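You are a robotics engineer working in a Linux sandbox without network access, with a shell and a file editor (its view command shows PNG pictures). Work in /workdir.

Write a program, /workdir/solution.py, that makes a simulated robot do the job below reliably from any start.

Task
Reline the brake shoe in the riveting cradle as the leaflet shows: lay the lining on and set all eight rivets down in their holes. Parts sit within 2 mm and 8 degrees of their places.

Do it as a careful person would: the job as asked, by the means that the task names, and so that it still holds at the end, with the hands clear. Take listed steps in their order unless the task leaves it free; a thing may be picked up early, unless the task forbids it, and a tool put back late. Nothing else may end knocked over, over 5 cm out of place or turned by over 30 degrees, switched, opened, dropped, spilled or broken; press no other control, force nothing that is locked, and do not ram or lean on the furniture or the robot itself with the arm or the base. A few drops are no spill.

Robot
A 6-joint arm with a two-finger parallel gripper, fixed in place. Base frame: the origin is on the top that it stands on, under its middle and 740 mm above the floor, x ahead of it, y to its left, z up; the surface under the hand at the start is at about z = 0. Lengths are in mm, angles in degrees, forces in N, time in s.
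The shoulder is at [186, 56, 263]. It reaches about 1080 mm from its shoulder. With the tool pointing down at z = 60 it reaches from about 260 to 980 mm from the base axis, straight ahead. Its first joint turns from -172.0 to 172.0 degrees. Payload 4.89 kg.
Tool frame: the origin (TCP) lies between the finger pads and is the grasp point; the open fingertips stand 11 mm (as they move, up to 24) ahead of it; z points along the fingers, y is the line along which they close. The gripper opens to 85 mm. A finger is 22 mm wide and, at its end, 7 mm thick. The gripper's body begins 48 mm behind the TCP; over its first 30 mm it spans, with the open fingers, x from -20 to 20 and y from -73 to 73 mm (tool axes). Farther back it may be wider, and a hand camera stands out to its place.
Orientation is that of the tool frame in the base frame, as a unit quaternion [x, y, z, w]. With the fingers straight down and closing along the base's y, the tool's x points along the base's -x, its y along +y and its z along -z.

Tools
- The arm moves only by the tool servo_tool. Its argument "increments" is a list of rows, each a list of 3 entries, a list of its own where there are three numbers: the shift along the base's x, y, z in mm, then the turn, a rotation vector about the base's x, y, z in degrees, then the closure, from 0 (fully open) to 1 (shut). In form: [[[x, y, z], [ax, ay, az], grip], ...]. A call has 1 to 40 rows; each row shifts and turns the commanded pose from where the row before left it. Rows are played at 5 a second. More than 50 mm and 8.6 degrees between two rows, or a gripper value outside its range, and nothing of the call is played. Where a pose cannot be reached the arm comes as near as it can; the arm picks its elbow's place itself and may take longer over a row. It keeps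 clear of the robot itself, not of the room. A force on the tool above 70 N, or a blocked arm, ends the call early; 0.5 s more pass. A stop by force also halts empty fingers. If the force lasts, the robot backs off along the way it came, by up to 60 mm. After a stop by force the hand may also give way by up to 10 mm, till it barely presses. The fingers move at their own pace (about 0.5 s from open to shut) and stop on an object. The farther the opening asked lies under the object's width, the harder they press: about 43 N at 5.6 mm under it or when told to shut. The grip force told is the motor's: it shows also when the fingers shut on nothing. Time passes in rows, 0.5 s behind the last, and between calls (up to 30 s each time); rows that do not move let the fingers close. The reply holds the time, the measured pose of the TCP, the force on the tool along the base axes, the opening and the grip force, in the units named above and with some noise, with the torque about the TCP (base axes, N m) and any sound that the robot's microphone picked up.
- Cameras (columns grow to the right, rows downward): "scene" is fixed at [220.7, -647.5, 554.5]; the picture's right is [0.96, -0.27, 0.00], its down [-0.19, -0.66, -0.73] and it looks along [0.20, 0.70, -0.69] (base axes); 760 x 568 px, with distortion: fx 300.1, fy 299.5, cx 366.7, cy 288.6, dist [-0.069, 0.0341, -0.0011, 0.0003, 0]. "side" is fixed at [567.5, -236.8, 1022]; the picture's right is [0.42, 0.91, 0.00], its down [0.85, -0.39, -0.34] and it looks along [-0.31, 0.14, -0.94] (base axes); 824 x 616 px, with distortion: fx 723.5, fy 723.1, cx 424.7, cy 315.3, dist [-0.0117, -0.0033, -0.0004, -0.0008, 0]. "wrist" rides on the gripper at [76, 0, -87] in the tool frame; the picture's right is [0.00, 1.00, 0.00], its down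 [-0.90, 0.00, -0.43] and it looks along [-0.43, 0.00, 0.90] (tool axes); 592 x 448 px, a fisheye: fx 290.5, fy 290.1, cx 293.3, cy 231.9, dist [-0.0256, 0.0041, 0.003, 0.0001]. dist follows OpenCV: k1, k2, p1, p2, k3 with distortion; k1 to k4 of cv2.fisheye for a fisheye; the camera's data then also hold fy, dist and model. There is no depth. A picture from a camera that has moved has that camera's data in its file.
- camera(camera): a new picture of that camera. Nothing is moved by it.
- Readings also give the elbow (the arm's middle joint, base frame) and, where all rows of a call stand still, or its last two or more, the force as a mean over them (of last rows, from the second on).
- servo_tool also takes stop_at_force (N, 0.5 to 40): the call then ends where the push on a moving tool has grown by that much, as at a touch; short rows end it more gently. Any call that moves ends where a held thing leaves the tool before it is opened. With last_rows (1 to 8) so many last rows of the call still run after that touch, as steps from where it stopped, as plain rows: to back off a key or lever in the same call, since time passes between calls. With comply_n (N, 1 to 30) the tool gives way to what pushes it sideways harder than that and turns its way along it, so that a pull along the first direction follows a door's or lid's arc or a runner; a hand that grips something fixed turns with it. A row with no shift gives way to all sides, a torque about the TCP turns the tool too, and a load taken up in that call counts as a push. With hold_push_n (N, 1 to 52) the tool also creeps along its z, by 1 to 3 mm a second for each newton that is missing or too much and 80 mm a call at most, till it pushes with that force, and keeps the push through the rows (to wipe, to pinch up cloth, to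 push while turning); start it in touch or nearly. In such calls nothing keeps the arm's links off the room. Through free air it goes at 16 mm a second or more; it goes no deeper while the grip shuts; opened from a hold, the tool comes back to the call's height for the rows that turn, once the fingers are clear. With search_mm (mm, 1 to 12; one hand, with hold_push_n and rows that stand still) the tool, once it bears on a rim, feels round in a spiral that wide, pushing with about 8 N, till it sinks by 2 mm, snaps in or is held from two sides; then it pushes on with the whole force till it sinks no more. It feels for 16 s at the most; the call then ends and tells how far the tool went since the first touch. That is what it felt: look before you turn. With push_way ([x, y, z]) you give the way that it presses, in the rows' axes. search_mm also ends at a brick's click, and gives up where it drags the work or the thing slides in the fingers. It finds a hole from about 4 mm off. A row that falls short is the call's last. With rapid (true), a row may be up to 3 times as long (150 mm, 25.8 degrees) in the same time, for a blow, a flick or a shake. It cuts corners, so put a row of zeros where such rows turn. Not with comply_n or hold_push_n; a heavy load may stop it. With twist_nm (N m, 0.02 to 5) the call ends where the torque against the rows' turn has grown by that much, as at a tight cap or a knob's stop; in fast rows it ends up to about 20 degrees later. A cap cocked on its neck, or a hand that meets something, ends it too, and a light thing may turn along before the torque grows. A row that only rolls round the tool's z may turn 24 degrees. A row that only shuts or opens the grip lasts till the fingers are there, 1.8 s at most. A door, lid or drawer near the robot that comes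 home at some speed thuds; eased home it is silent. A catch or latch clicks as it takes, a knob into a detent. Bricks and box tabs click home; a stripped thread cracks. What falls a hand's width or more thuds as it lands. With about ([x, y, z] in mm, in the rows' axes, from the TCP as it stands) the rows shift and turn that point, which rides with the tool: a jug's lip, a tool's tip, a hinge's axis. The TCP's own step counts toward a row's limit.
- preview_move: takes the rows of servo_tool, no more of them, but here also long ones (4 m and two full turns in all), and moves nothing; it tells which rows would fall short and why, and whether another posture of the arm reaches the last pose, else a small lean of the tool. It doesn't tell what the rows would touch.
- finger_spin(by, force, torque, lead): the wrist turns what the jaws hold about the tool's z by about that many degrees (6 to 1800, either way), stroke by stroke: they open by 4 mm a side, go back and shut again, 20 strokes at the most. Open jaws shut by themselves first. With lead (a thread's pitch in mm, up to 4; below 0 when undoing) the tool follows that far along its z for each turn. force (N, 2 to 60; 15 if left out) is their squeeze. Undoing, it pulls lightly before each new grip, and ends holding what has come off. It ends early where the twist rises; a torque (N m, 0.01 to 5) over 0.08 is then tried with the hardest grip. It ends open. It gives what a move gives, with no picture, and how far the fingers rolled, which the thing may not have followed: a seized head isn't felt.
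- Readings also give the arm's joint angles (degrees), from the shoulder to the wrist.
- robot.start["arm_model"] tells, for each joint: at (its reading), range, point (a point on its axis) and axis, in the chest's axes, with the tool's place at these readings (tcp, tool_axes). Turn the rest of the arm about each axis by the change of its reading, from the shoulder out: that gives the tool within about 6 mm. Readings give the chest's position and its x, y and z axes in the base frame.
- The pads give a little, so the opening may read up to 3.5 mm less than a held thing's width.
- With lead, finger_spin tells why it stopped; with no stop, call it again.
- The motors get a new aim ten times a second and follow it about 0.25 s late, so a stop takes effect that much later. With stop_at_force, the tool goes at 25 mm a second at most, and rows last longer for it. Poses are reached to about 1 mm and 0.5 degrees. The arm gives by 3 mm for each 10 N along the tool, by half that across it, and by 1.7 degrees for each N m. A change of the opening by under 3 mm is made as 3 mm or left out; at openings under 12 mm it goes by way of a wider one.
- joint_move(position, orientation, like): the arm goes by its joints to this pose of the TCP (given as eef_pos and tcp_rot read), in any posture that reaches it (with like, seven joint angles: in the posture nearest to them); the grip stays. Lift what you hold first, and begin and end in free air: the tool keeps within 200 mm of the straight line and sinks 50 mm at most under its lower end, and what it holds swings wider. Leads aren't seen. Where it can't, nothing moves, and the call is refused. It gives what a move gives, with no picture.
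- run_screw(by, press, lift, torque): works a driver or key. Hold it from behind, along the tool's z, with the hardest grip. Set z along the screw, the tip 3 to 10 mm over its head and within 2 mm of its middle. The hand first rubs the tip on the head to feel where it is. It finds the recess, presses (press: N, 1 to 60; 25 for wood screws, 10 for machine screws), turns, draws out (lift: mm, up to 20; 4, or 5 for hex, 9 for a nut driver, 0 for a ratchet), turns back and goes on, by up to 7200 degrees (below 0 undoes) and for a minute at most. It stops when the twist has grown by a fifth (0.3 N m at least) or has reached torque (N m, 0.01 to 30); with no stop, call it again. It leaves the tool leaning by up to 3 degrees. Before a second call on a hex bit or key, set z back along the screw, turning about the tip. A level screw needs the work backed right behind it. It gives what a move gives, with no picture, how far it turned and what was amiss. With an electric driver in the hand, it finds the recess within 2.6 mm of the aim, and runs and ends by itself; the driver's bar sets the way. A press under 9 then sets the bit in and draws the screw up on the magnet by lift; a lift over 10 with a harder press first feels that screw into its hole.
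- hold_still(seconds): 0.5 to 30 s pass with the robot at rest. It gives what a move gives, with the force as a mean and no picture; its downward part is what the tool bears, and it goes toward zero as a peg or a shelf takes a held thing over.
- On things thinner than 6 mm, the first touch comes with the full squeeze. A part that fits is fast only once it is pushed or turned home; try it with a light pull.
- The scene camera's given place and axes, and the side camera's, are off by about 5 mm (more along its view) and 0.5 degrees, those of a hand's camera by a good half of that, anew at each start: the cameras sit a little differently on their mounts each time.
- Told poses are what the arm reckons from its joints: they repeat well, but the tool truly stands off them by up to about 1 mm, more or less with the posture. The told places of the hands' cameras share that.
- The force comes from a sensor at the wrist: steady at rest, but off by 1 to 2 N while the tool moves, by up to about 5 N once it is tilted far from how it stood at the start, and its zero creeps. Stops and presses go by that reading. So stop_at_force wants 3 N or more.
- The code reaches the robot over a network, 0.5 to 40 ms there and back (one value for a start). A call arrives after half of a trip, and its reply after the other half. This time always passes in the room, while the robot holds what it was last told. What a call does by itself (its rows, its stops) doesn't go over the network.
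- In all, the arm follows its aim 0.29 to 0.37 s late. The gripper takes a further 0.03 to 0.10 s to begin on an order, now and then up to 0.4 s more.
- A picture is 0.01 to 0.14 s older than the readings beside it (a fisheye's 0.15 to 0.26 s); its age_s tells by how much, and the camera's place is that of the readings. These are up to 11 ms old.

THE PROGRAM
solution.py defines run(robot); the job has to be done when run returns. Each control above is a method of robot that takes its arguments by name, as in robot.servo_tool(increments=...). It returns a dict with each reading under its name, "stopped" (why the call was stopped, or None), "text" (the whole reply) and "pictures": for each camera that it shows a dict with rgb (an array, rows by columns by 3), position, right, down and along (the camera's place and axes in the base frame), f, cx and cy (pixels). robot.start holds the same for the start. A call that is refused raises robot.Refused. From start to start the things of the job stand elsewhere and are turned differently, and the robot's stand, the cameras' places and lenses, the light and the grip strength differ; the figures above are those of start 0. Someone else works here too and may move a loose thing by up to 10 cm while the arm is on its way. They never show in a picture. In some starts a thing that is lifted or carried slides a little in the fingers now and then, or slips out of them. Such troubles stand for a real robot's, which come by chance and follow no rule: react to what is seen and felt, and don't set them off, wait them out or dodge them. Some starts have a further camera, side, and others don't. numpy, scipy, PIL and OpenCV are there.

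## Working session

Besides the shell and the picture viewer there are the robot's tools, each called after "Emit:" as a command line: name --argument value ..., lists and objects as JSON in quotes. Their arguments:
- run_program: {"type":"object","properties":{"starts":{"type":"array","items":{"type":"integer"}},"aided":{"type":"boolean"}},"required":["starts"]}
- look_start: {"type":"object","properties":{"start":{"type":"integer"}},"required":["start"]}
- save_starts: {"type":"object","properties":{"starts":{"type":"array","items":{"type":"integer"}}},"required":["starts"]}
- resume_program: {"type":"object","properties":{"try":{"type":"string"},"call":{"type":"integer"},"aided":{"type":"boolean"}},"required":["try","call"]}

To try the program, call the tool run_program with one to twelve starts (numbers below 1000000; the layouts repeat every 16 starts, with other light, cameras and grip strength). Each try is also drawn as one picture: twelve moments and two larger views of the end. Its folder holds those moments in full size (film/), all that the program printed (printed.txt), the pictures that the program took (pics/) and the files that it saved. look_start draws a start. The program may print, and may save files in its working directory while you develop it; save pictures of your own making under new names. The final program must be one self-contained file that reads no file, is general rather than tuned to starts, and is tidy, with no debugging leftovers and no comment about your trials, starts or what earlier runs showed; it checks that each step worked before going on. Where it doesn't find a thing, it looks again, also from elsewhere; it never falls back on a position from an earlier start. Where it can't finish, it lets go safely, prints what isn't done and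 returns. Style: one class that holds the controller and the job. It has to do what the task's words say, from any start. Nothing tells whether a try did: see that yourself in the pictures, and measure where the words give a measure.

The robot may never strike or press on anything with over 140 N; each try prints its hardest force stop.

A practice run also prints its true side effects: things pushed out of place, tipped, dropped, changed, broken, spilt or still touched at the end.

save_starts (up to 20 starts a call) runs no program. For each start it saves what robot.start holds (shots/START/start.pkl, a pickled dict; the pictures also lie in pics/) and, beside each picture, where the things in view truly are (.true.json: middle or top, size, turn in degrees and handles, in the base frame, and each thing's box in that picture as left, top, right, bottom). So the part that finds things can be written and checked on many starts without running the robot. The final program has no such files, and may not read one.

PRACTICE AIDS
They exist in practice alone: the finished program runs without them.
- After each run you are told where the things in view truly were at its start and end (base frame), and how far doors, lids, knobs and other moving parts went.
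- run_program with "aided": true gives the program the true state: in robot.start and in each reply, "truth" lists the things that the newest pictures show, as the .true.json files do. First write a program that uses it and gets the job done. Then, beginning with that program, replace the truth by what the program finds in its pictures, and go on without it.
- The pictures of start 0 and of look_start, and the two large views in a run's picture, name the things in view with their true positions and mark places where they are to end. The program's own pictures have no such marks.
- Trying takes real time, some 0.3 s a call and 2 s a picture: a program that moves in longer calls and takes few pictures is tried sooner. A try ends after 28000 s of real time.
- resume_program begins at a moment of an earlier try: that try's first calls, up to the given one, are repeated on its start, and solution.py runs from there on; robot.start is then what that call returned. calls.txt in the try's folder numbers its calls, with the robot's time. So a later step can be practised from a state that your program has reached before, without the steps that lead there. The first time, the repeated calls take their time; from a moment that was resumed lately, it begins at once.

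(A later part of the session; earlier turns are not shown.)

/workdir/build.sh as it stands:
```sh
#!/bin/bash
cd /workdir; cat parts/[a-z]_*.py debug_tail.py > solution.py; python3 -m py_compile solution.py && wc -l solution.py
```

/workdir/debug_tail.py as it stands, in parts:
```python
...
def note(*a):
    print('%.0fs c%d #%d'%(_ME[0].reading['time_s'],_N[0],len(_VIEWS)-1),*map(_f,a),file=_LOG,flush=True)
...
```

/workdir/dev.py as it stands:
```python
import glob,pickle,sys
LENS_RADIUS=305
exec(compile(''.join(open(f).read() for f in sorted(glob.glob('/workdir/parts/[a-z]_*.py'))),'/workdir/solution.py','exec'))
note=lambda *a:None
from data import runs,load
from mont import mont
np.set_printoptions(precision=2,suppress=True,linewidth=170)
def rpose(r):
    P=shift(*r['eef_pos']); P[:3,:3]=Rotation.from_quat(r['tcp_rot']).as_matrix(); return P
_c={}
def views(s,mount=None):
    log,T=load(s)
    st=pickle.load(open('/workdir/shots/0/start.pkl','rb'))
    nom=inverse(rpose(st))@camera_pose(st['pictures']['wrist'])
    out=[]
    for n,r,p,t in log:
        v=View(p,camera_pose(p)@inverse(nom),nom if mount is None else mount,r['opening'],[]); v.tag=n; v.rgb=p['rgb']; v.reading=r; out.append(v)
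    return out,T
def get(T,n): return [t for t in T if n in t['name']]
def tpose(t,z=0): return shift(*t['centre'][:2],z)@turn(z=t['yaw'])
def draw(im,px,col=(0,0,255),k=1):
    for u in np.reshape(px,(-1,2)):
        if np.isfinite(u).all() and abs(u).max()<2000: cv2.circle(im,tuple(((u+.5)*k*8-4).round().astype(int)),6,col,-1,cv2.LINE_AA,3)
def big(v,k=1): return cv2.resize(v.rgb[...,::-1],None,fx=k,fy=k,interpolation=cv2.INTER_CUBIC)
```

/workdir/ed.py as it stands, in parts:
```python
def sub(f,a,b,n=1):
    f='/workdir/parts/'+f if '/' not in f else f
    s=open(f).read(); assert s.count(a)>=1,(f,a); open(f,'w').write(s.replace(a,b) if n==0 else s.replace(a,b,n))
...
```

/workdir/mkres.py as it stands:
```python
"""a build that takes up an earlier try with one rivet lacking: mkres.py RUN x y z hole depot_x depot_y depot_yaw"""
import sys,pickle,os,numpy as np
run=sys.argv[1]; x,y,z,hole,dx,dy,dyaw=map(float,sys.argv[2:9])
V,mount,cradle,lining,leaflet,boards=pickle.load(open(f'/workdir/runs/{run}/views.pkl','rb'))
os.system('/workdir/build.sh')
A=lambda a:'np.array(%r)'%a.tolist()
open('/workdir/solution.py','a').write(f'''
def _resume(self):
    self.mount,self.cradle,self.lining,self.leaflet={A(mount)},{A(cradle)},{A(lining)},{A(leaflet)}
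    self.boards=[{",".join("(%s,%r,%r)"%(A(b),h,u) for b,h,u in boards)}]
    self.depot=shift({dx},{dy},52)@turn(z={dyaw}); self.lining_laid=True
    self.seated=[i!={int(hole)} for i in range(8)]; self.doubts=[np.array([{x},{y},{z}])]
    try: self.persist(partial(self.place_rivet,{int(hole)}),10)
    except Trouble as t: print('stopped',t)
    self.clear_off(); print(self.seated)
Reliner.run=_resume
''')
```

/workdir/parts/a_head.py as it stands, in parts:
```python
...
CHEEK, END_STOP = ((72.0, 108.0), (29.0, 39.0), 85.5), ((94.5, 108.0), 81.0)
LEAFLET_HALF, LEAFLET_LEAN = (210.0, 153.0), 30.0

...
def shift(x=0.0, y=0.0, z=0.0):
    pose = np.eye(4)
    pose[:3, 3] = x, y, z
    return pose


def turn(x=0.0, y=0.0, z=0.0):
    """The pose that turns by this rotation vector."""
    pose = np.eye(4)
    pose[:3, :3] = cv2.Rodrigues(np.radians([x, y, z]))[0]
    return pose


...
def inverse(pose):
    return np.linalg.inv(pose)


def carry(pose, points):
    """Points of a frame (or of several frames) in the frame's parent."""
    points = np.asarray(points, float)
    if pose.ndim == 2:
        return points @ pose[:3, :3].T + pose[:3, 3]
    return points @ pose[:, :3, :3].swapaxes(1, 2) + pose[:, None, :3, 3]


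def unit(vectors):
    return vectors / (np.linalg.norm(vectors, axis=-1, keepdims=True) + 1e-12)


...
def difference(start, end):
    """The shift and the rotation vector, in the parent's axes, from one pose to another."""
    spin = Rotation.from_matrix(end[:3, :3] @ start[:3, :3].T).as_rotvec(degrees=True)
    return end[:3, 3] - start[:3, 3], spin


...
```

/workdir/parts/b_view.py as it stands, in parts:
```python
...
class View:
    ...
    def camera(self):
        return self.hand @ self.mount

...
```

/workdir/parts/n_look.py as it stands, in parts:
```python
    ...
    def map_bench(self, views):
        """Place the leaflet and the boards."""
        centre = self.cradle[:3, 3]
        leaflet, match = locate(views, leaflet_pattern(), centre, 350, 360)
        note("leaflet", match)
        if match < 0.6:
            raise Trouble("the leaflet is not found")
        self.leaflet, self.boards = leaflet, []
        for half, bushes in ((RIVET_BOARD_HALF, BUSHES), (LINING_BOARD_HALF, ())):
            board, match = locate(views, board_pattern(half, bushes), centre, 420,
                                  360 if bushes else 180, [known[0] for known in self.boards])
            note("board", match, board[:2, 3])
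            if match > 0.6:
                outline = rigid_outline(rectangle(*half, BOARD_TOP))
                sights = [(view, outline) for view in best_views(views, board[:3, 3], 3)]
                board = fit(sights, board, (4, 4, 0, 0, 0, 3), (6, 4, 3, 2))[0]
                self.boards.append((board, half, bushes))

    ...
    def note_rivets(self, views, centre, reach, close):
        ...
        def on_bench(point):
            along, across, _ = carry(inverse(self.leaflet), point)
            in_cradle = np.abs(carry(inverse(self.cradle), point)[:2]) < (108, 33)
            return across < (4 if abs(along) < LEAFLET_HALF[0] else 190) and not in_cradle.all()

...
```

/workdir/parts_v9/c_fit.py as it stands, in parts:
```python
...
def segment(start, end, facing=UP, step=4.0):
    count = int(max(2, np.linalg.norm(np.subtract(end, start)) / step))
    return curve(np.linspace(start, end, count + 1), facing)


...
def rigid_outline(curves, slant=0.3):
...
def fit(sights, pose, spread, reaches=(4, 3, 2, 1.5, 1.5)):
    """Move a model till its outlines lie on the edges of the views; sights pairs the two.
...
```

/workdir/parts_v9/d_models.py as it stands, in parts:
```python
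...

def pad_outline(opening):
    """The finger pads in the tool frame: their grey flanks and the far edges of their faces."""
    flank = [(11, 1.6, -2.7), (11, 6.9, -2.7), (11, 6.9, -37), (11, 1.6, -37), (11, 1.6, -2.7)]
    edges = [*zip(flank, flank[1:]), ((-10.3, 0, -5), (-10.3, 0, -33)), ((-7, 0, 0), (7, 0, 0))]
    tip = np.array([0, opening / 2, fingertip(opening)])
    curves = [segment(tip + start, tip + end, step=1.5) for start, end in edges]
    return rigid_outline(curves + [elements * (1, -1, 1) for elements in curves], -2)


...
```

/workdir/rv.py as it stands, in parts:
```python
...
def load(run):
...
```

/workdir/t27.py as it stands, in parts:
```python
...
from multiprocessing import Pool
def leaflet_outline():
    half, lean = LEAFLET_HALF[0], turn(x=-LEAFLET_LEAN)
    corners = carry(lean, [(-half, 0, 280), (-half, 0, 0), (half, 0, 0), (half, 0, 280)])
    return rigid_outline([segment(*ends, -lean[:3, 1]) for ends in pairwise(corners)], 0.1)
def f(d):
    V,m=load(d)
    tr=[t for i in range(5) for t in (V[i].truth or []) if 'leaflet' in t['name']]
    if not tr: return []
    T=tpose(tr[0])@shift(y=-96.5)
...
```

View /workdir/v/a.png

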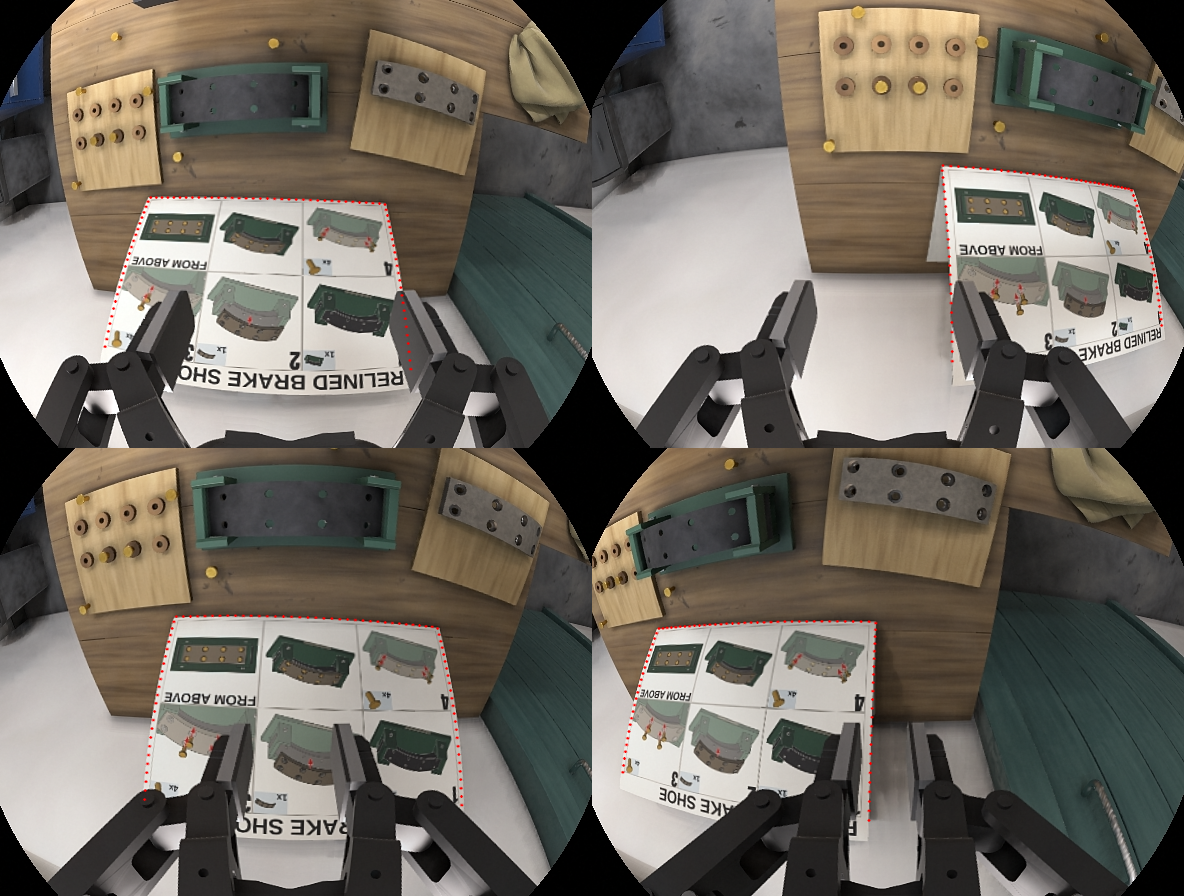

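```bash
cd /workdir && cat > t28.py <<'E'
from rv import *
from multiprocessing import Pool
from scipy.optimize import minimize
def outl(half,z0,ytop,ztop):
    c=np.array([(-half,ytop,ztop),(-half,0,z0),(half,0,z0),(half,ytop,ztop),(-half,ytop,ztop)],float)
    n=unit(np.array([0,-(ztop-z0),ytop]))
    return rigid_outline([segment(a,b,n) for a,b in pairwise(c)],0.1)
def f(d):
    V,m=load(d)
    tr=[t for i in range(5) for t in (V[i].truth or []) if 'leaflet' in t['name']]
    T=tpose(tr[0])@shift(y=-96.5)
    views=[V[i] for i in range(0,16) if V[i].camera[2,3]>250]
    best=[]
    for half,z0,ytop,ztop in product((210,211),(0,2,4),(140,144,148,152,156),(262,265)):
        F,s=fit([(v,outl(half,z0,ytop,ztop)) for v in views],T,(4,4,0,0,0,2),(6,3,2))
        best.append((round(s,3),half,z0,ytop,ztop,(inverse(T)@F)[:2,3].round(1).tolist()))
    return d,sorted(best)[::-1][:5]
if __name__=='__main__':
    with Pool(4) as p:
        for d,o in p.imap(f,['044_start0','041_start3','041_start12','040_start7']): print(d,*o,sep='\n')
E
time python3 t28.py
```

```text
044_start0
(0.852, 211, 4, 152, 265, [-0.5, 0.8])
(0.844, 211, 4, 148, 262, [-0.5, 0.9])
(0.842, 211, 4, 148, 265, [-0.5, 1.0])
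(0.842, 210, 4, 144, 262, [-0.5, 0.9])
(0.834, 211, 4, 144, 262, [-0.4, 1.1])
041_start3
(0.749, 211, 2, 152, 262, [-0.1, -1.5])
(0.748, 211, 2, 152, 265, [-0.1, -1.4])
(0.745, 210, 4, 152, 265, [-0.0, -2.5])
(0.738, 211, 4, 152, 262, [-0.2, -2.3])
(0.733, 210, 4, 152, 262, [-0.1, -2.6])
041_start12
(0.896, 210, 4, 152, 265, [-1.2, -2.2])
(0.879, 210, 4, 152, 262, [-1.2, -2.3])
(0.865, 211, 4, 152, 262, [-1.4, -2.1])
(0.865, 210, 4, 148, 262, [-1.2, -2.1])
(0.862, 211, 4, 152, 265, [-1.4, -2.0])
040_start7
(0.884, 211, 4, 152, 265, [-0.7, -1.3])
(0.866, 211, 2, 148, 265, [-0.6, -0.2])
(0.865, 210, 4, 148, 262, [-0.9, -1.3])
(0.862, 210, 4, 148, 265, [-0.8, -1.2])
(0.86, 211, 4, 148, 262, [-0.6, -1.1])
real	0m9.441s
user	0m14.321s
sys	0m1.696s
```

```bash
cd /workdir && cp -r parts parts_v10 && python3 - <<'E'
from ed import *
sub('parts/a_head.py','LEAFLET_HALF, LEAFLET_LEAN = (210.0, 153.0), 30.0','LEAFLET_HALF, LEAFLET_LEAN, LEAFLET_FOOT = (210.0, 153.0), 30.0, 3.5')
sub('parts/d_models.py','''def pad_outline(opening):''','''def leaflet_outline():
    """The foot of the leaflet's face and the lower part of its sides."""
    half, face = LEAFLET_HALF[0], shift(z=LEAFLET_FOOT) @ turn(x=-LEAFLET_LEAN)
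    corners = carry(face, [(-half, 0, 100), (-half, 0, 0), (half, 0, 0), (half, 0, 100)])
    return rigid_outline([segment(*ends, -face[:3, 1]) for ends in pairwise(corners)], 0.1)


def pad_outline(opening):''')
sub('parts/n_look.py','''        self.leaflet, self.boards = leaflet, []
''','''        sights = [(view, leaflet_outline()) for view in views]
        fitted, support = fit(sights, leaflet @ shift(y=3), (4, 4, 0, 0, 0, 2), (8, 6, 4, 3, 2))
        note("leaflet fit", support, difference(leaflet, fitted))
        self.leaflet, self.boards = fitted if support > 0.5 else leaflet, []
''')
sub('parts/n_look.py','return across < (4 if','return across < (0 if')
E
cat ed.py; grep -n "" runs/044_start0/calls.txt | sed -n '196,232p' | cut -c1-150; grep -n -i "slip\|cannot take" runs/044_start0/notes.txt | head -5
```

```text
def sub(f,a,b,n=1):
    f='/workdir/parts/'+f if '/' not in f else f
    s=open(f).read(); assert s.count(a)>=1,(f,a); open(f,'w').write(s.replace(a,b) if n==0 else s.replace(a,b,n))
def cut(f,a,b,new):
    f='/workdir/parts/'+f if '/' not in f else f
    s=open(f).read(); i=s.index(a); j=s.index(b,i) if b else len(s); open(f,'w').write(s[:i]+new+s[j:])
196:196 322.8 s servo_tool
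197:197 324.4 s servo_tool
198:198 326.6 s servo_tool
199:199 326.8 s preview_move
200:200 329.4 s servo_tool
201:201 329.5 s camera
202:202 331.0 s servo_tool
203:203 333.0 s servo_tool
204:204 334.6 s servo_tool
205:205 336.2 s servo_tool
206:206 336.2 s camera
207:207 336.5 s preview_move
208:208 341.3 s servo_tool
209:209 341.3 s camera
210:210 341.6 s preview_move
211:211 343.9 s servo_tool
212:212 344.0 s camera
213:213 344.2 s preview_move
214:214 346.4 s servo_tool
215:215 346.4 s camera
216:216 346.7 s preview_move
217:217 348.9 s servo_tool
218:218 348.9 s camera
219:219 349.1 s preview_move
220:220 351.3 s servo_tool
221:221 351.3 s camera
222:222 351.6 s preview_move
223:223 353.6 s servo_tool
224:224 353.6 s camera
225:225 353.8 s preview_move
226:226 355.8 s servo_tool
227:227 355.9 s camera
228:228 358.9 s preview_move
229:229 362.3 s servo_tool
230:230 362.3 s camera
231:231 362.8 s preview_move
232:232 366.2 s servo_tool
71:242s c150 #31 TROUBLE a part slipped out of the fingers
103:370s c236 #53 TROUBLE a rivet lies where the fingers cannot take it
105:395s c245 #56 TROUBLE a rivet lies where the fingers cannot take it
107:423s c254 #59 TROUBLE a rivet lies where the fingers cannot take it
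109:451s c263 #62 TROUBLE a rivet lies where the fingers cannot take it
```

```bash
cd /workdir && python3 mkres.py 044_start0 460 -202 8 7 286 213 -98 && sed -i 's/^    try: self.persist(partial(self.place_rivet,7),10)/    self.upset=True\n&/' solution.py && tail -14 solution.py | cut -c1-160; sed -n 95,104p runs/044_start0/notes.txt | cut -c1-220
```

```text
1997 solution.py
    if T:
        t=min([t for t in T if t['name'].endswith('rivet')],key=lambda t:np.linalg.norm(np.array(t['centre'])-view.hand[:3,3]))
        c=carry(inverse(view.hand),t['centre']); note('   true slide',c-carry(expected,(0,0,-10.5)),'err',carry(seen,(0,0,-10.5))-c)

def _resume(self):
    self.mount,self.cradle,self.lining,self.leaflet=np.array([[-0.00017154078433803574, -0.9034980219316805, -0.4285922245436799, 77.93356323324771], [0.9999993
    self.boards=[(np.array([[0.005622488514170397, 0.9999841936865342, 0.0, 344.211143315286], [-0.9999841936865342, 0.005622488514170397, 0.0, -327.63864469581
    self.depot=shift(286.0,213.0,52)@turn(z=-98.0); self.lining_laid=True
    self.seated=[i!=7 for i in range(8)]; self.doubts=[np.array([460.0,-202.0,8.0])]
    self.upset=True
    try: self.persist(partial(self.place_rivet,7),10)
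    except Trouble as t: print('stopped',t)
    self.clear_off(); print(self.seated)
Reliner.run=_resume
329s c201 #42 set 6 depth 16.00 lining [-1.0 -1.6 -0.2]
333s c203 #42 push 0 left 0.13
336s c206 #43 seat 6 seated (0.60 1.00 0.78 0.00)
356s c227 #50 leaflet 1.00
356s c227 #50 board 1.00 [343.1 -327.7]
356s c227 #50 board 1.00 [307.1 208.3]
356s c227 #50 rivets ((0.69 (461 -202 8) 0.20))
370s c236 #53 rivets ((0.79 (460 -202 8) 0.20))
370s c236 #53 TROUBLE a rivet lies where the fingers cannot take it
395s c245 #56 rivets ((0.76 (460 -202 8) 0.20))
```

Emit:
resume_program --try "044_start0" --call 227 --aided true

```text
start 0: the program ran to its end; ended at 458 s after 62 calls; force stops 0; side effects: none; picture: runs/045_start0/film.png
truly, at the start (base frame, mm): new brake lining middle [286.0, 213.0, 32.0], turned -98.0 degrees; brass rivet middle [225.0, -30.0, 10.0], turned -107.0 degrees; brass rivet middle [396.0, -188.0, 10.0], turned 53.0 degrees; brass rivet middle [281.0, -229.0, 22.0], turned -98.0 degrees; brass rivet middle [348.0, -305.0, 22.0], turned -90.0 degrees; brass rivet middle [167.0, -301.0, 10.0], turned -59.0 degrees; brass rivet middle [348.0, -351.0, 22.0], turned -90.0 degrees; brass rivet middle [252.0, -377.0, 22.0], turned -80.0 degrees; brass rivet middle [427.0, -420.0, 22.0], turned 135.0 degrees; rivet board middle [343.0, -328.0, 10.0], turned -90.0 degrees
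truly, at the end (base frame, mm): new brake lining middle [309.0, -85.0, 89.0], turned -91.0 degrees; brass rivet middle [326.0, -60.0, 92.0], turned -46.0 degrees; brass rivet middle [293.0, -111.0, 92.0], turned 33.0 degrees; brass rivet middle [325.0, -111.0, 92.0], turned -80.0 degrees; brass rivet middle [295.0, -11.0, 76.0], turned -11.0 degrees; brass rivet middle [324.0, -160.0, 77.0], turned -150.0 degrees; brass rivet middle [326.0, -12.0, 76.0], turned 9.0 degrees; brass rivet middle [294.0, -60.0, 92.0], turned -35.0 degrees; brass rivet middle [292.0, -159.0, 77.0], turned 126.0 degrees; riveting cradle middle [309.0, -86.0, 49.0], turned -91.0 degrees; rivet board middle [343.0, -328.0, 10.0], turned -90.0 degrees; relining leaflet middle [571.0, -56.0, 133.0], turned -92.0 degrees
[True, True, True, True, True, True, True, True]
```

```bash
cd /workdir && cut -c1-230 runs/045_start0/notes.txt | tail -40
```

```text
363s c9 #2 leaflet 1.00
363s c9 #2 leaflet fit 0.87 ([4.4 3.2 0.0] [0.0 0.0 1.0])
363s c9 #2 board 1.00 [343.1 -327.7]
363s c9 #2 board 1.00 [307.1 208.3]
363s c9 #2 stock 0.91 0.37 0.01
376s c18 #5 rivets ((0.80 (459 -202 8) 0.20))
401s c20 #5 pick [459.3 -201.7 8.4] cost 38.53 lean 0.00 hold 77.50 [-43.5 18.7 133.0 151.7 90.0 -40.3] True 30.00
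401s c21 #6 match 0.81 [0.6 -0.6 0.0]
409s c25 #6 load 0.39
414s c28 #7 held 0.58 [1.3 0.2 1.1] [1.3 1.1 0.0] cost 26.05 lean 0.00 [19.5 6.3 153.2 159.5 90.0 6.5]
414s c28 #7    true slide [1.7 0.2 1.2] err [-0.3 -0.0 0.1]
417s c31 #8 held 0.50 [-0.0 0.0 -0.0] [0.6 0.4 0.1] cost 25.45 lean 1.72 [25.9 9.9 148.5 159.8 89.0 12.9]
417s c31 #8    true slide [-0.0 -0.1 -0.5] err [0.0 0.1 0.6]
417s c31 #8 aside [289.9 265.2 37.7] 2.41 0.22
420s c33 #8 stopped: stopped in row 8: the force on the tool changed by as much as was aske | open 22.80 at (291.50 266.20 37.00)
424s c35 #8 TROUBLE a rivet had to be put down again
432s c44 #11 rivets ((0.68 (293 258 20) 0.20))
436s c46 #11 pick [293.4 258.5 20.4] cost 22.48 lean 6.00 hold 83.50 [29.1 7.3 143.4 147.2 94.8 126.3] False 25.00
436s c47 #12 match 0.73 [0.6 0.1 0.0]
443s c51 #12 load 0.14
448s c54 #13 held 0.65 [0.0 0.0 0.1] [-0.0 1.8 0.1] cost 17.33 lean 60.74 [-19.5 19.5 139.0 131.7 146.8 105.9]
448s c54 #13    true slide [1.3 -0.2 -0.9] err [-1.2 0.3 0.7]
448s c54 #13 set 7 depth 15.25 lining [0.0 0.0 0.0]
451s c56 #13 push 0 left -0.01
455s c59 #14 seat 7 None 0
458s c62 #15 cpu 26.37
```

```bash
cd /workdir && cat final.py && python3 final.py solution.py && cp solution.py final_v3.py && grep -n "note\|\.last\|self.cost" solution.py; wc -l solution.py
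```

```text
"""build the program without its development notes"""
import ast,glob,re,sys
src=''.join(open(f).read() for f in sorted(glob.glob('/workdir/parts/[a-z]_*.py')))
drop=set()
for n in ast.walk(ast.parse(src)):
    if isinstance(n,ast.Expr) and isinstance(n.value,ast.Call) and getattr(n.value.func,'id','') in('note','note_truth') or isinstance(n,ast.Assign) and ast.unparse(n.targets[0]) in('self.cost','hole_shows.last'):
        drop|=set(range(n.lineno,n.end_lineno+1))
out=''.join(l for i,l in enumerate(src.splitlines(True),1) if i not in drop)
tree=ast.parse(out); open(sys.argv[1],'w').write(out)
loads={n.id for n in ast.walk(tree) if isinstance(n,ast.Name) and isinstance(n.ctx,ast.Load)}|{n.attr for n in ast.walk(tree) if isinstance(n,ast.Attribute) and isinstance(n.ctx,ast.Load)}
for n in ast.walk(tree):
    if isinstance(n,(ast.FunctionDef,ast.ClassDef)) and n.name not in loads and not n.name.startswith('__'): print('unused def',n.name)
    if isinstance(n,ast.alias) and (n.asname or n.name) not in loads: print('unused import',n.name)
    if isinstance(n,ast.Attribute) and isinstance(n.ctx,ast.Store) and n.attr not in loads: print('unused attr',n.attr)
    if isinstance(n,ast.FunctionDef):
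        L={m.id for m in ast.walk(n) if isinstance(m,ast.Name) and isinstance(m.ctx,ast.Load)}
        for m in ast.walk(n):
            if isinstance(m,ast.Name) and isinstance(m.ctx,ast.Store) and m.id not in L and m.id!='_': print('unused local',n.name,m.id)
        for a in n.args.args:
            if a.arg not in L and a.arg!='self': print('unused arg',n.name,a.arg)
for n in tree.body:
    if isinstance(n,ast.Assign):
        for m in ast.walk(n.targets[0]):
            if isinstance(m,ast.Name) and m.id not in loads: print('unused const',m.id)
for i,l in enumerate(out.splitlines(),1):
    if len(l)>100: print('long',i,len(l),l.strip()[:50])
print(len(out.splitlines()),'lines')
1917 lines
1397:    def note_rivets(self, views, centre, reach, close):
1451:        self.note_rivets(views, self.cradle[:3, 3], 540, False)
1466:        """Look closely round a place, and note the rivets that are loose or seated there."""
1475:        self.note_rivets(views, point, 130, True)
1765:        pose = self.last_look(rivet)
1917 solution.py
```

Emit:
run_program --starts '[104,105,106,107,108,109,110,111,112,113,114,115]'

```text
start 104: the program ran to its end; ended at 398 s after 234 calls; force stops 0; side effects: none; picture: runs/046_start104/film.png
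truly, at the start (base frame, mm): new brake lining middle [300.0, 189.0, 32.0], turned -95.0 degrees; brass rivet middle [202.0, -404.0, 6.0], turned -90.0 degrees; brass rivet middle [341.0, -240.0, 22.0], turned 78.0 degrees; brass rivet middle [239.0, -457.0, 10.0], turned -71.0 degrees; brass rivet middle [320.0, -312.0, 22.0], turned -90.0 degrees; brass rivet middle [192.0, -454.0, 10.0], turned -143.0 degrees; brass rivet middle [320.0, -358.0, 22.0], turned -90.0 degrees; brass rivet middle [299.0, -466.0, 10.0], turned 95.0 degrees; brass rivet middle [391.0, -229.0, 10.0], turned 128.0 degrees; rivet board middle [315.0, -335.0, 10.0], turned -90.0 degrees
truly, at the end (base frame, mm): new brake lining middle [311.0, -75.0, 89.0], turned -90.0 degrees; brass rivet middle [326.0, -1.0, 76.0], turned -170.0 degrees; brass rivet middle [326.0, -49.0, 92.0], turned 79.0 degrees; brass rivet middle [326.0, -149.0, 76.0], turned -170.0 degrees; brass rivet middle [326.0, -100.0, 92.0], turned -98.0 degrees; brass rivet middle [295.0, -149.0, 76.0], turned -103.0 degrees; brass rivet middle [295.0, -1.0, 76.0], turned -81.0 degrees; brass rivet middle [295.0, -49.0, 92.0], turned -171.0 degrees; brass rivet middle [295.0, -100.0, 92.0], turned 121.0 degrees; riveting cradle middle [310.0, -75.0, 49.0], turned -90.0 degrees; relining leaflet middle [563.0, -41.0, 133.0], turned -93.0 degrees; rivet board middle [315.0, -335.0, 10.0], turned -90.0 degrees; lining board middle [320.0, 187.0, 6.0], turned -95.0 degrees

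start 105: the program ran to its end; ended at 529 s after 336 calls; force stops 0; side effects: none; picture: runs/046_start105/film.png
truly, at the start (base frame, mm): new brake lining middle [291.0, 202.0, 32.0], turned -90.0 degrees; brass rivet middle [205.0, -391.0, 6.0], turned 109.0 degrees; brass rivet middle [379.0, -256.0, 22.0], turned 47.0 degrees; brass rivet middle [296.0, -412.0, 22.0], turned 161.0 degrees; brass rivet middle [313.0, -319.0, 22.0], turned -81.0 degrees; brass rivet middle [215.0, -199.0, 10.0], turned 29.0 degrees; brass rivet middle [321.0, -364.0, 22.0], turned -81.0 degrees; brass rivet middle [211.0, -89.0, 10.0], turned -59.0 degrees; brass rivet middle [402.0, -333.0, 22.0], turned -132.0 degrees; relining leaflet middle [556.0, -38.0, 133.0], turned -93.0 degrees; riveting cradle middle [310.0, -75.0, 49.0], turned -90.0 degrees; rivet board middle [312.0, -343.0, 10.0], turned -81.0 degrees
truly, at the end (base frame, mm): new brake lining middle [310.0, -75.0, 89.0], turned -90.0 degrees; brass rivet middle [294.0, -1.0, 76.0], turned 102.0 degrees; brass rivet middle [326.0, -1.0, 76.0], turned 130.0 degrees; brass rivet middle [326.0, -149.0, 76.0], turned 168.0 degrees; brass rivet middle [326.0, -100.0, 92.0], turned -56.0 degrees; brass rivet middle [294.0, -49.0, 92.0], turned 33.0 degrees; brass rivet middle [294.0, -149.0, 76.0], turned -78.0 degrees; brass rivet middle [326.0, -49.0, 92.0], turned -11.0 degrees; brass rivet middle [294.0, -100.0, 92.0], turned -161.0 degrees; riveting cradle middle [310.0, -75.0, 49.0], turned -90.0 degrees; relining leaflet middle [556.0, -38.0, 133.0], turned -93.0 degrees; rivet board middle [312.0, -342.0, 10.0], turned -81.0 degrees; lining board middle [311.0, 202.0,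 6.0], turned -90.0 degrees

start 106: the program ran to its end; ended at 328 s after 208 calls; force stops 0; side effects: none; picture: runs/046_start106/film.png
truly, at the start (base frame, mm): new brake lining middle [299.0, 195.0, 32.0], turned -99.0 degrees; brass rivet middle [304.0, -232.0, 10.0], turned -24.0 degrees; brass rivet middle [412.0, -146.0, 10.0], turned -179.0 degrees; brass rivet middle [202.0, -478.0, 10.0], turned 174.0 degrees; brass rivet middle [340.0, -317.0, 22.0], turned -87.0 degrees; brass rivet middle [180.0, -394.0, 10.0], turned -39.0 degrees; brass rivet middle [342.0, -363.0, 22.0], turned -87.0 degrees; brass rivet middle [232.0, -179.0, 10.0], turned -124.0 degrees; brass rivet middle [373.0, -444.0, 10.0], turned -180.0 degrees; relining leaflet middle [572.0, -101.0, 133.0], turned -90.0 degrees; riveting cradle middle [310.0, -75.0, 49.0], turned -90.0 degrees
truly, at the end (base frame, mm): new brake lining middle [310.0, -74.0, 89.0], turned -90.0 degrees; brass rivet middle [326.0, -100.0, 92.0], turned -26.0 degrees; brass rivet middle [294.0, -100.0, 92.0], turned 146.0 degrees; brass rivet middle [294.0, -149.0, 77.0], turned 169.0 degrees; brass rivet middle [326.0, -149.0, 77.0], turned -78.0 degrees; brass rivet middle [326.0, -1.0, 76.0], turned 151.0 degrees; brass rivet middle [294.0, -1.0, 76.0], turned -53.0 degrees; brass rivet middle [326.0, -49.0, 92.0], turned -101.0 degrees; brass rivet middle [295.0, -49.0, 92.0], turned 170.0 degrees; riveting cradle middle [310.0, -75.0, 49.0], turned -90.0 degrees; relining leaflet middle [572.0, -101.0, 133.0], turned -90.0 degrees; rivet board middle [336.0, -340.0, 10.0], turned -87.0 degrees; lining board middle [319.0, 192.0, 6.0], turned -99.0 degrees

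start 107: the program ran to its end; ended at 388 s after 239 calls; force stops 0; side effects: none; picture: runs/046_start107/film.png
truly, at the start (base frame, mm): new brake lining middle [53.0, 356.0, 32.0], turned -45.0 degrees; brass rivet middle [195.0, 109.0, 10.0], turned 122.0 degrees; brass rivet middle [576.0, -66.0, 10.0], turned 143.0 degrees; brass rivet middle [532.0, -102.0, 22.0], turned -16.0 degrees; brass rivet middle [474.0, 15.0, 22.0], turned -41.0 degrees; brass rivet middle [433.0, -72.0, 22.0], turned -133.0 degrees; brass rivet middle [508.0, -16.0, 22.0], turned -41.0 degrees; brass rivet middle [460.0, -124.0, 10.0], turned -52.0 degrees; brass rivet middle [505.0, 111.0, 22.0], turned -52.0 degrees; relining leaflet middle [435.0, 384.0, 133.0], turned -45.0 degrees; lining board middle [67.0, 371.0, 6.0], turned -45.0 degrees
truly, at the end (base frame, mm): new brake lining middle [272.0, 166.0, 89.0], turned -45.0 degrees; brass rivet middle [265.0, 195.0, 92.0], turned -162.0 degrees; brass rivet middle [335.0, 125.0, 77.0], turned 76.0 degrees; brass rivet middle [243.0, 173.0, 92.0], turned 56.0 degrees; brass rivet middle [279.0, 137.0, 92.0], turned -56.0 degrees; brass rivet middle [301.0, 159.0, 92.0], turned -124.0 degrees; brass rivet middle [231.0, 229.0, 76.0], turned 14.0 degrees; brass rivet middle [313.0, 103.0, 77.0], turned -73.0 degrees; brass rivet middle [208.0, 207.0, 76.0], turned 55.0 degrees; riveting cradle middle [272.0, 166.0, 49.0], turned -45.0 degrees; relining leaflet middle [435.0, 384.0, 133.0], turned -45.0 degrees; rivet board middle [487.0, -4.0, 10.0], turned -41.0 degrees; lining board middle [67.0, 371.0, 6.0], turned -45.0 degrees

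start 108: the program ran to its end; ended at 523 s after 321 calls; force stops 0; side effects: none; picture: runs/046_start108/film.png
truly, at the start (base frame, mm): new brake lining middle [295.0, 185.0, 32.0], turned -90.0 degrees; brass rivet middle [179.0, -344.0, 10.0], turned 88.0 degrees; brass rivet middle [391.0, -350.0, 22.0], turned 92.0 degrees; brass rivet middle [198.0, -278.0, 10.0], turned -95.0 degrees; brass rivet middle [353.0, -326.0, 22.0], turned -89.0 degrees; brass rivet middle [197.0, -477.0, 10.0], turned -113.0 degrees; brass rivet middle [354.0, -372.0, 22.0], turned -89.0 degrees; brass rivet middle [265.0, -277.0, 22.0], turned -92.0 degrees; brass rivet middle [429.0, -300.0, 22.0], turned -13.0 degrees; relining leaflet middle [582.0, -84.0, 133.0], turned -90.0 degrees; lining board middle [315.0, 185.0, 6.0], turned -90.0 degrees; riveting cradle middle [310.0, -75.0, 49.0], turned -90.0 degrees
truly, at the end (base frame, mm): new brake lining middle [311.0, -75.0, 89.0], turned -90.0 degrees; brass rivet middle [295.0, -49.0, 92.0], turned 86.0 degrees; brass rivet middle [295.0, -149.0, 77.0], turned 103.0 degrees; brass rivet middle [295.0, -100.0, 92.0], turned -60.0 degrees; brass rivet middle [326.0, -100.0, 92.0], turned -78.0 degrees; brass rivet middle [294.0, -1.0, 76.0], turned -126.0 degrees; brass rivet middle [326.0, -149.0, 77.0], turned -149.0 degrees; brass rivet middle [326.0, -49.0, 92.0], turned -101.0 degrees; brass rivet middle [326.0, -1.0, 76.0], turned 10.0 degrees; riveting cradle middle [310.0, -75.0, 49.0], turned -90.0 degrees; relining leaflet middle [582.0, -84.0, 133.0], turned -90.0 degrees; rivet board middle [348.0, -349.0, 10.0], turned -89.0 degrees; lining board middle [315.0, 185.0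, 6.0], turned -90.0 degrees

start 109: the program ran to its end; ended at 311 s after 203 calls; force stops 0; side effects: none; picture: runs/046_start109/film.png
truly, at the start (base frame, mm): new brake lining middle [289.0, 286.0, 32.0], turned -88.0 degrees; brass rivet middle [233.0, -239.0, 22.0], turned -115.0 degrees; brass rivet middle [399.0, -71.0, 10.0], turned 23.0 degrees; brass rivet middle [189.0, -294.0, 10.0], turned -157.0 degrees; brass rivet middle [320.0, -212.0, 22.0], turned -90.0 degrees; brass rivet middle [225.0, -106.0, 10.0], turned 38.0 degrees; brass rivet middle [320.0, -258.0, 22.0], turned -90.0 degrees; brass rivet middle [213.0, -33.0, 10.0], turned -143.0 degrees; brass rivet middle [357.0, -378.0, 10.0], turned 98.0 degrees; relining leaflet middle [575.0, 21.0, 133.0], turned -91.0 degrees; rivet board middle [315.0, -235.0, 10.0], turned -90.0 degrees; riveting cradle middle [310.0, 25.0, 49.0], turned -90.0 degrees
truly, at the end (base frame, mm): new brake lining middle [310.0, 25.0, 89.0], turned -90.0 degrees; brass rivet middle [326.0, 99.0, 77.0], turned -31.0 degrees; brass rivet middle [294.0, -1.0, 92.0], turned -11.0 degrees; brass rivet middle [326.0, -49.0, 76.0], turned -156.0 degrees; brass rivet middle [294.0, 99.0, 77.0], turned 10.0 degrees; brass rivet middle [326.0, -1.0, 92.0], turned 34.0 degrees; brass rivet middle [294.0, -49.0, 76.0], turned -78.0 degrees; brass rivet middle [326.0, 51.0, 92.0], turned 153.0 degrees; brass rivet middle [294.0, 51.0, 92.0], turned 103.0 degrees; riveting cradle middle [310.0, 25.0, 49.0], turned -90.0 degrees; rivet board middle [315.0, -235.0, 10.0], turned -90.0 degrees; relining leaflet middle [575.0, 21.0, 133.0], turned -91.0 degrees; lining board middle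 [309.0, 287.0, 6.0], turned -88.0 degrees

start 110: the program ran to its end; ended at 331 s after 220 calls; force stops 0; side effects: none; picture: runs/046_start110/film.png
truly, at the start (base frame, mm): new brake lining middle [305.0, 297.0, 32.0], turned -93.0 degrees; brass rivet middle [227.0, -44.0, 10.0], turned -122.0 degrees; brass rivet middle [399.0, -30.0, 10.0], turned -152.0 degrees; brass rivet middle [266.0, -126.0, 10.0], turned 65.0 degrees; brass rivet middle [331.0, -224.0, 22.0], turned -99.0 degrees; brass rivet middle [213.0, -327.0, 22.0], turned -169.0 degrees; brass rivet middle [324.0, -270.0, 22.0], turned -99.0 degrees; brass rivet middle [254.0, -217.0, 22.0], turned 172.0 degrees; brass rivet middle [360.0, -274.0, 22.0], turned -25.0 degrees; relining leaflet middle [569.0, 39.0, 133.0], turned -93.0 degrees; riveting cradle middle [310.0, 25.0, 49.0], turned -90.0 degrees; lining board middle [325.0, 296.0, 6.0], turned -93.0 degrees
truly, at the end (base frame, mm): new brake lining middle [309.0, 25.0, 89.0], turned -90.0 degrees; brass rivet middle [325.0, 50.0, 92.0], turned 169.0 degrees; brass rivet middle [294.0, -1.0, 92.0], turned 169.0 degrees; brass rivet middle [325.0, -1.0, 92.0], turned 56.0 degrees; brass rivet middle [294.0, 99.0, 77.0], turned -31.0 degrees; brass rivet middle [294.0, 50.0, 92.0], turned -169.0 degrees; brass rivet middle [294.0, -49.0, 76.0], turned -102.0 degrees; brass rivet middle [325.0, 99.0, 77.0], turned -126.0 degrees; brass rivet middle [325.0, -49.0, 76.0], turned -30.0 degrees; riveting cradle middle [310.0, 25.0, 49.0], turned -90.0 degrees; relining leaflet middle [569.0, 39.0, 133.0], turned -93.0 degrees; rivet board middle [322.0, -246.0, 10.0], turned -99.0 degrees;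 lining board middle [325.0, 296.0, 6.0], turned -93.0 degrees; new pad board middle [220.0, -230.0, -163.0], turned -90.0 degrees

start 111: the program ran to its end; ended at 517 s after 289 calls; force stops 0; side effects: none; picture: runs/046_start111/film.png
truly, at the start (base frame, mm): new brake lining middle [291.0, 215.0, 32.0], turned -94.0 degrees; brass rivet middle [219.0, -109.0, 10.0], turned 0.0 degrees; brass rivet middle [416.0, -166.0, 10.0], turned -67.0 degrees; brass rivet middle [221.0, -339.0, 22.0], turned 175.0 degrees; brass rivet middle [320.0, -312.0, 22.0], turned -90.0 degrees; brass rivet middle [220.0, -425.0, 22.0], turned 171.0 degrees; brass rivet middle [320.0, -358.0, 22.0], turned -90.0 degrees; brass rivet middle [217.0, -462.0, 10.0], turned 46.0 degrees; brass rivet middle [356.0, -224.0, 10.0], turned 10.0 degrees; rivet board middle [315.0, -335.0, 10.0], turned -90.0 degrees
truly, at the end (base frame, mm): new brake lining middle [310.0, -74.0, 89.0], turned -90.0 degrees; brass rivet middle [326.0, -49.0, 92.0], turned 39.0 degrees; brass rivet middle [294.0, -100.0, 92.0], turned -101.0 degrees; brass rivet middle [325.0, -1.0, 76.0], turned -53.0 degrees; brass rivet middle [294.0, -1.0, 76.0], turned -78.0 degrees; brass rivet middle [326.0, -149.0, 77.0], turned -169.0 degrees; brass rivet middle [294.0, -149.0, 77.0], turned -10.0 degrees; brass rivet middle [294.0, -49.0, 92.0], turned -33.0 degrees; brass rivet middle [326.0, -100.0, 92.0], turned 11.0 degrees; riveting cradle middle [310.0, -75.0, 49.0], turned -90.0 degrees; relining leaflet middle [548.0, -82.0, 133.0], turned -89.0 degrees; rivet board middle [316.0, -333.0, 10.0], turned -90.0 degrees; lining board middle [311.0, 213.0, 6.0],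 turned -94.0 degrees

start 112: the program ran to its end; ended at 446 s after 280 calls; force stops 0; side effects: none; picture: runs/046_start112/film.png
truly, at the start (base frame, mm): new brake lining middle [286.0, 213.0, 32.0], turned -98.0 degrees; brass rivet middle [225.0, -30.0, 10.0], turned -107.0 degrees; brass rivet middle [396.0, -188.0, 10.0], turned 53.0 degrees; brass rivet middle [281.0, -229.0, 22.0], turned -98.0 degrees; brass rivet middle [348.0, -305.0, 22.0], turned -90.0 degrees; brass rivet middle [167.0, -301.0, 10.0], turned -59.0 degrees; brass rivet middle [348.0, -351.0, 22.0], turned -90.0 degrees; brass rivet middle [252.0, -377.0, 22.0], turned -80.0 degrees; brass rivet middle [427.0, -420.0, 22.0], turned 135.0 degrees; relining leaflet middle [571.0, -56.0, 133.0], turned -92.0 degrees; riveting cradle middle [310.0, -75.0, 49.0], turned -90.0 degrees; rivet board middle [343.0, -328.0, 10.0], turned -90.0 degrees
truly, at the end (base frame, mm): new brake lining middle [310.0, -75.0, 89.0], turned -90.0 degrees; brass rivet middle [326.0, -49.0, 92.0], turned -40.0 degrees; brass rivet middle [295.0, -100.0, 92.0], turned 33.0 degrees; brass rivet middle [294.0, -1.0, 76.0], turned -68.0 degrees; brass rivet middle [326.0, -100.0, 92.0], turned -72.0 degrees; brass rivet middle [326.0, -1.0, 76.0], turned -170.0 degrees; brass rivet middle [295.0, -149.0, 76.0], turned -86.0 degrees; brass rivet middle [294.0, -49.0, 92.0], turned -77.0 degrees; brass rivet middle [326.0, -149.0, 77.0], turned 98.0 degrees; riveting cradle middle [310.0, -75.0, 49.0], turned -90.0 degrees; rivet board middle [343.0, -328.0, 10.0], turned -90.0 degrees; relining leaflet middle [571.0, -56.0, 133.0], turned -92.0 degrees; lining board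 middle [306.0, 210.0, 6.0], turned -98.0 degrees

start 113: the program ran to its end; ended at 306 s after 191 calls; force stops 0; side effects: none; picture: runs/046_start113/film.png
truly, at the start (base frame, mm): new brake lining middle [305.0, 244.0, 32.0], turned -83.0 degrees; brass rivet middle [226.0, -244.0, 22.0], turned -47.0 degrees; brass rivet middle [419.0, 35.0, 10.0], turned -69.0 degrees; brass rivet middle [260.0, -400.0, 22.0], turned -161.0 degrees; brass rivet middle [330.0, -275.0, 22.0], turned -81.0 degrees; brass rivet middle [209.0, -93.0, 10.0], turned 3.0 degrees; brass rivet middle [337.0, -320.0, 22.0], turned -81.0 degrees; brass rivet middle [185.0, -226.0, 10.0], turned 51.0 degrees; brass rivet middle [375.0, -288.0, 22.0], turned -79.0 degrees; rivet board middle [329.0, -298.0, 10.0], turned -81.0 degrees; riveting cradle middle [310.0, -25.0, 49.0], turned -90.0 degrees; relining leaflet middle [569.0, -15.0, 133.0], turned -93.0 degrees
truly, at the end (base frame, mm): new brake lining middle [310.0, -25.0, 89.0], turned -90.0 degrees; brass rivet middle [326.0, -50.0, 92.0], turned -46.0 degrees; brass rivet middle [326.0, 1.0, 92.0], turned -80.0 degrees; brass rivet middle [295.0, 1.0, 92.0], turned -125.0 degrees; brass rivet middle [294.0, 49.0, 76.0], turned -10.0 degrees; brass rivet middle [294.0, -50.0, 92.0], turned 58.0 degrees; brass rivet middle [294.0, -99.0, 76.0], turned -78.0 degrees; brass rivet middle [326.0, 49.0, 76.0], turned 127.0 degrees; brass rivet middle [326.0, -99.0, 76.0], turned -78.0 degrees; riveting cradle middle [310.0, -25.0, 49.0], turned -90.0 degrees; relining leaflet middle [569.0, -15.0, 133.0], turned -93.0 degrees; rivet board middle [329.0, -298.0, 10.0], turned -81.0 degrees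; lining board middle [325.0, 246.0, 6.0], turned -83.0 degrees

start 114: the program ran to its end; ended at 399 s after 243 calls; force stops 0; side effects: none; picture: runs/046_start114/film.png
truly, at the start (base frame, mm): new brake lining middle [301.0, 198.0, 32.0], turned -88.0 degrees; brass rivet middle [212.0, -173.0, 10.0], turned -42.0 degrees; brass rivet middle [419.0, -26.0, 10.0], turned -26.0 degrees; brass rivet middle [169.0, -348.0, 10.0], turned -131.0 degrees; brass rivet middle [328.0, -327.0, 22.0], turned -86.0 degrees; brass rivet middle [259.0, -469.0, 10.0], turned -105.0 degrees; brass rivet middle [332.0, -373.0, 22.0], turned -86.0 degrees; brass rivet middle [238.0, -395.0, 22.0], turned 20.0 degrees; brass rivet middle [393.0, -188.0, 10.0], turned -117.0 degrees; relining leaflet middle [560.0, -48.0, 133.0], turned -90.0 degrees; riveting cradle middle [310.0, -75.0, 49.0], turned -90.0 degrees; rivet board middle [325.0, -350.0, 10.0], turned -86.0 degrees
truly, at the end (base frame, mm): new brake lining middle [310.0, -75.0, 89.0], turned -90.0 degrees; brass rivet middle [326.0, -101.0, 92.0], turned 4.0 degrees; brass rivet middle [326.0, -50.0, 92.0], turned -38.0 degrees; brass rivet middle [326.0, -1.0, 76.0], turned -127.0 degrees; brass rivet middle [295.0, -1.0, 76.0], turned -10.0 degrees; brass rivet middle [295.0, -50.0, 92.0], turned -11.0 degrees; brass rivet middle [294.0, -149.0, 76.0], turned 10.0 degrees; brass rivet middle [326.0, -149.0, 76.0], turned 21.0 degrees; brass rivet middle [294.0, -101.0, 92.0], turned -146.0 degrees; riveting cradle middle [310.0, -75.0, 49.0], turned -90.0 degrees; relining leaflet middle [560.0, -48.0, 133.0], turned -90.0 degrees; rivet board middle [325.0, -350.0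, 10.0], turned -86.0 degrees; lining board middle [321.0, 199.0, 6.0], turned -88.0 degrees

start 115: the program ran to its end; ended at 401 s after 259 calls; force stops 0; side effects: none; picture: runs/046_start115/film.png
truly, at the start (base frame, mm): new brake lining middle [293.0, 307.0, 32.0], turned -98.0 degrees; brass rivet middle [256.0, -127.0, 6.0], turned 170.0 degrees; brass rivet middle [392.0, 155.0, 10.0], turned -168.0 degrees; brass rivet middle [224.0, -53.0, 10.0], turned 32.0 degrees; brass rivet middle [332.0, -218.0, 22.0], turned -90.0 degrees; brass rivet middle [168.0, -317.0, 10.0], turned 104.0 degrees; brass rivet middle [332.0, -264.0, 22.0], turned -90.0 degrees; brass rivet middle [252.0, -345.0, 10.0], turned -135.0 degrees; brass rivet middle [409.0, -174.0, 22.0], turned 101.0 degrees; relining leaflet middle [552.0, 62.0, 133.0], turned -89.0 degrees; lining board middle [313.0, 304.0, 6.0], turned -98.0 degrees
truly, at the end (base frame, mm): new brake lining middle [309.0, 25.0, 89.0], turned -90.0 degrees; brass rivet middle [294.0, 99.0, 76.0], turned -163.0 degrees; brass rivet middle [325.0, 51.0, 92.0], turned 169.0 degrees; brass rivet middle [294.0, 0.0, 92.0], turned 147.0 degrees; brass rivet middle [325.0, 99.0, 76.0], turned -96.0 degrees; brass rivet middle [325.0, -49.0, 77.0], turned 168.0 degrees; brass rivet middle [294.0, -49.0, 77.0], turned -34.0 degrees; brass rivet middle [294.0, 51.0, 92.0], turned -79.0 degrees; brass rivet middle [325.0, 0.0, 92.0], turned 101.0 degrees; riveting cradle middle [310.0, 25.0, 49.0], turned -90.0 degrees; relining leaflet middle [552.0, 62.0, 133.0], turned -89.0 degrees; rivet board middle [327.0, -241.0, 10.0], turned -90.0 degrees; lining board middle [313.0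, 304.0, 6.0], turned -98.0 degrees
```

```bash
cd /workdir && cat tl2.py tl.py mo.py; cat runs/046_*/printed.txt | head
```

```text
import sys,glob,json,numpy as np
for d in sorted(glob.glob('runs/039_start*')):
    C=[l.split()[3] for l in open(d+'/calls.txt')]
    cams=[i for i,c in enumerate(C) if c=='camera']
    P=[]
    for f in sorted(glob.glob(d+'/pics/*_wrist.json'))[1:]:
        j=json.load(open(f)); n=int(f.split('/')[-1][:3])
        dn,al=np.array(j['down']),np.array(j['along'])
        P.append((n,np.array(j['position'])-76*(-0.90*dn-0.43*al)+87*(-0.43*dn+0.90*al)))
    assert len(P)==len(cams),(d,len(P),len(cams))
    s=''
    for i,((n,t),(m,u)) in enumerate(zip(P,P[1:])):
        k=C[cams[i]:cams[i+1]].count('servo_tool')
        if t[2]<112 and (k!=5 or not 130<u[2]<170): s+=f' pick{n}(k={k},z{u[2]:.0f})'
        elif 130<t[2]<170 and k>9: s+=f' set{n}(k={k})'
        elif i==5 and not 150<u[2]<160: s+=f' LINING{n}'
    print(d[9:],len(P),s)
import sys,glob,json,numpy as np
for d in sorted(glob.glob('runs/%s_start*'%sys.argv[1])):
    T={int(l.split()[0]):float(l.split()[1]) for l in open(d+'/calls.txt')}
    out=[];cr=None
    for f in sorted(glob.glob(d+'/pics/*_wrist.json'))[1:]:
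        j=json.load(open(f)); n=int(f.split('/')[-1][:3])
        r,dn,al=map(np.array,(j['right'],j['down'],j['along']))
        x=-0.90*dn-0.43*al; z=-0.43*dn+0.90*al
        tcp=np.array(j['position'])-76*x+87*z
        out.append((n,tcp,np.array(j['position'])))
    s=''
    for n,t,c in out:
        k='H' if c[2]>270 and t[2]>150 else 'p' if t[2]<100 and not(abs(t[0]-310)<45 and t[2]>85) else 'c'
        s+=f' {n}:{t[0]:.0f},{t[1]:.0f},{t[2]:.0f}'
    if len(sys.argv)>2 and d.split('start')[1] not in sys.argv[2:]: continue
    print(d[5:],s,'\n')
import sys,cv2,numpy as np
ims=[]
for a in sys.argv[1:]:
    s,ns=a.split(':')
    for n in ns.split(','):
        im=cv2.imread(f'runs/{s}/pics/{int(n):03d}_wrist.png')[90:390,120:470]
        im=cv2.resize(im,None,fx=1.15,fy=1.15,interpolation=cv2.INTER_CUBIC)
        cv2.putText(im,f'{s[4:]} {n}',(5,18),0,.55,(0,255,0),2); ims.append(im)
while len(ims)%4: ims.append(ims[0]*0)
cv2.imwrite('v/a.png',np.vstack([np.hstack(ims[i:i+4]) for i in range(0,len(ims),4)]))
```

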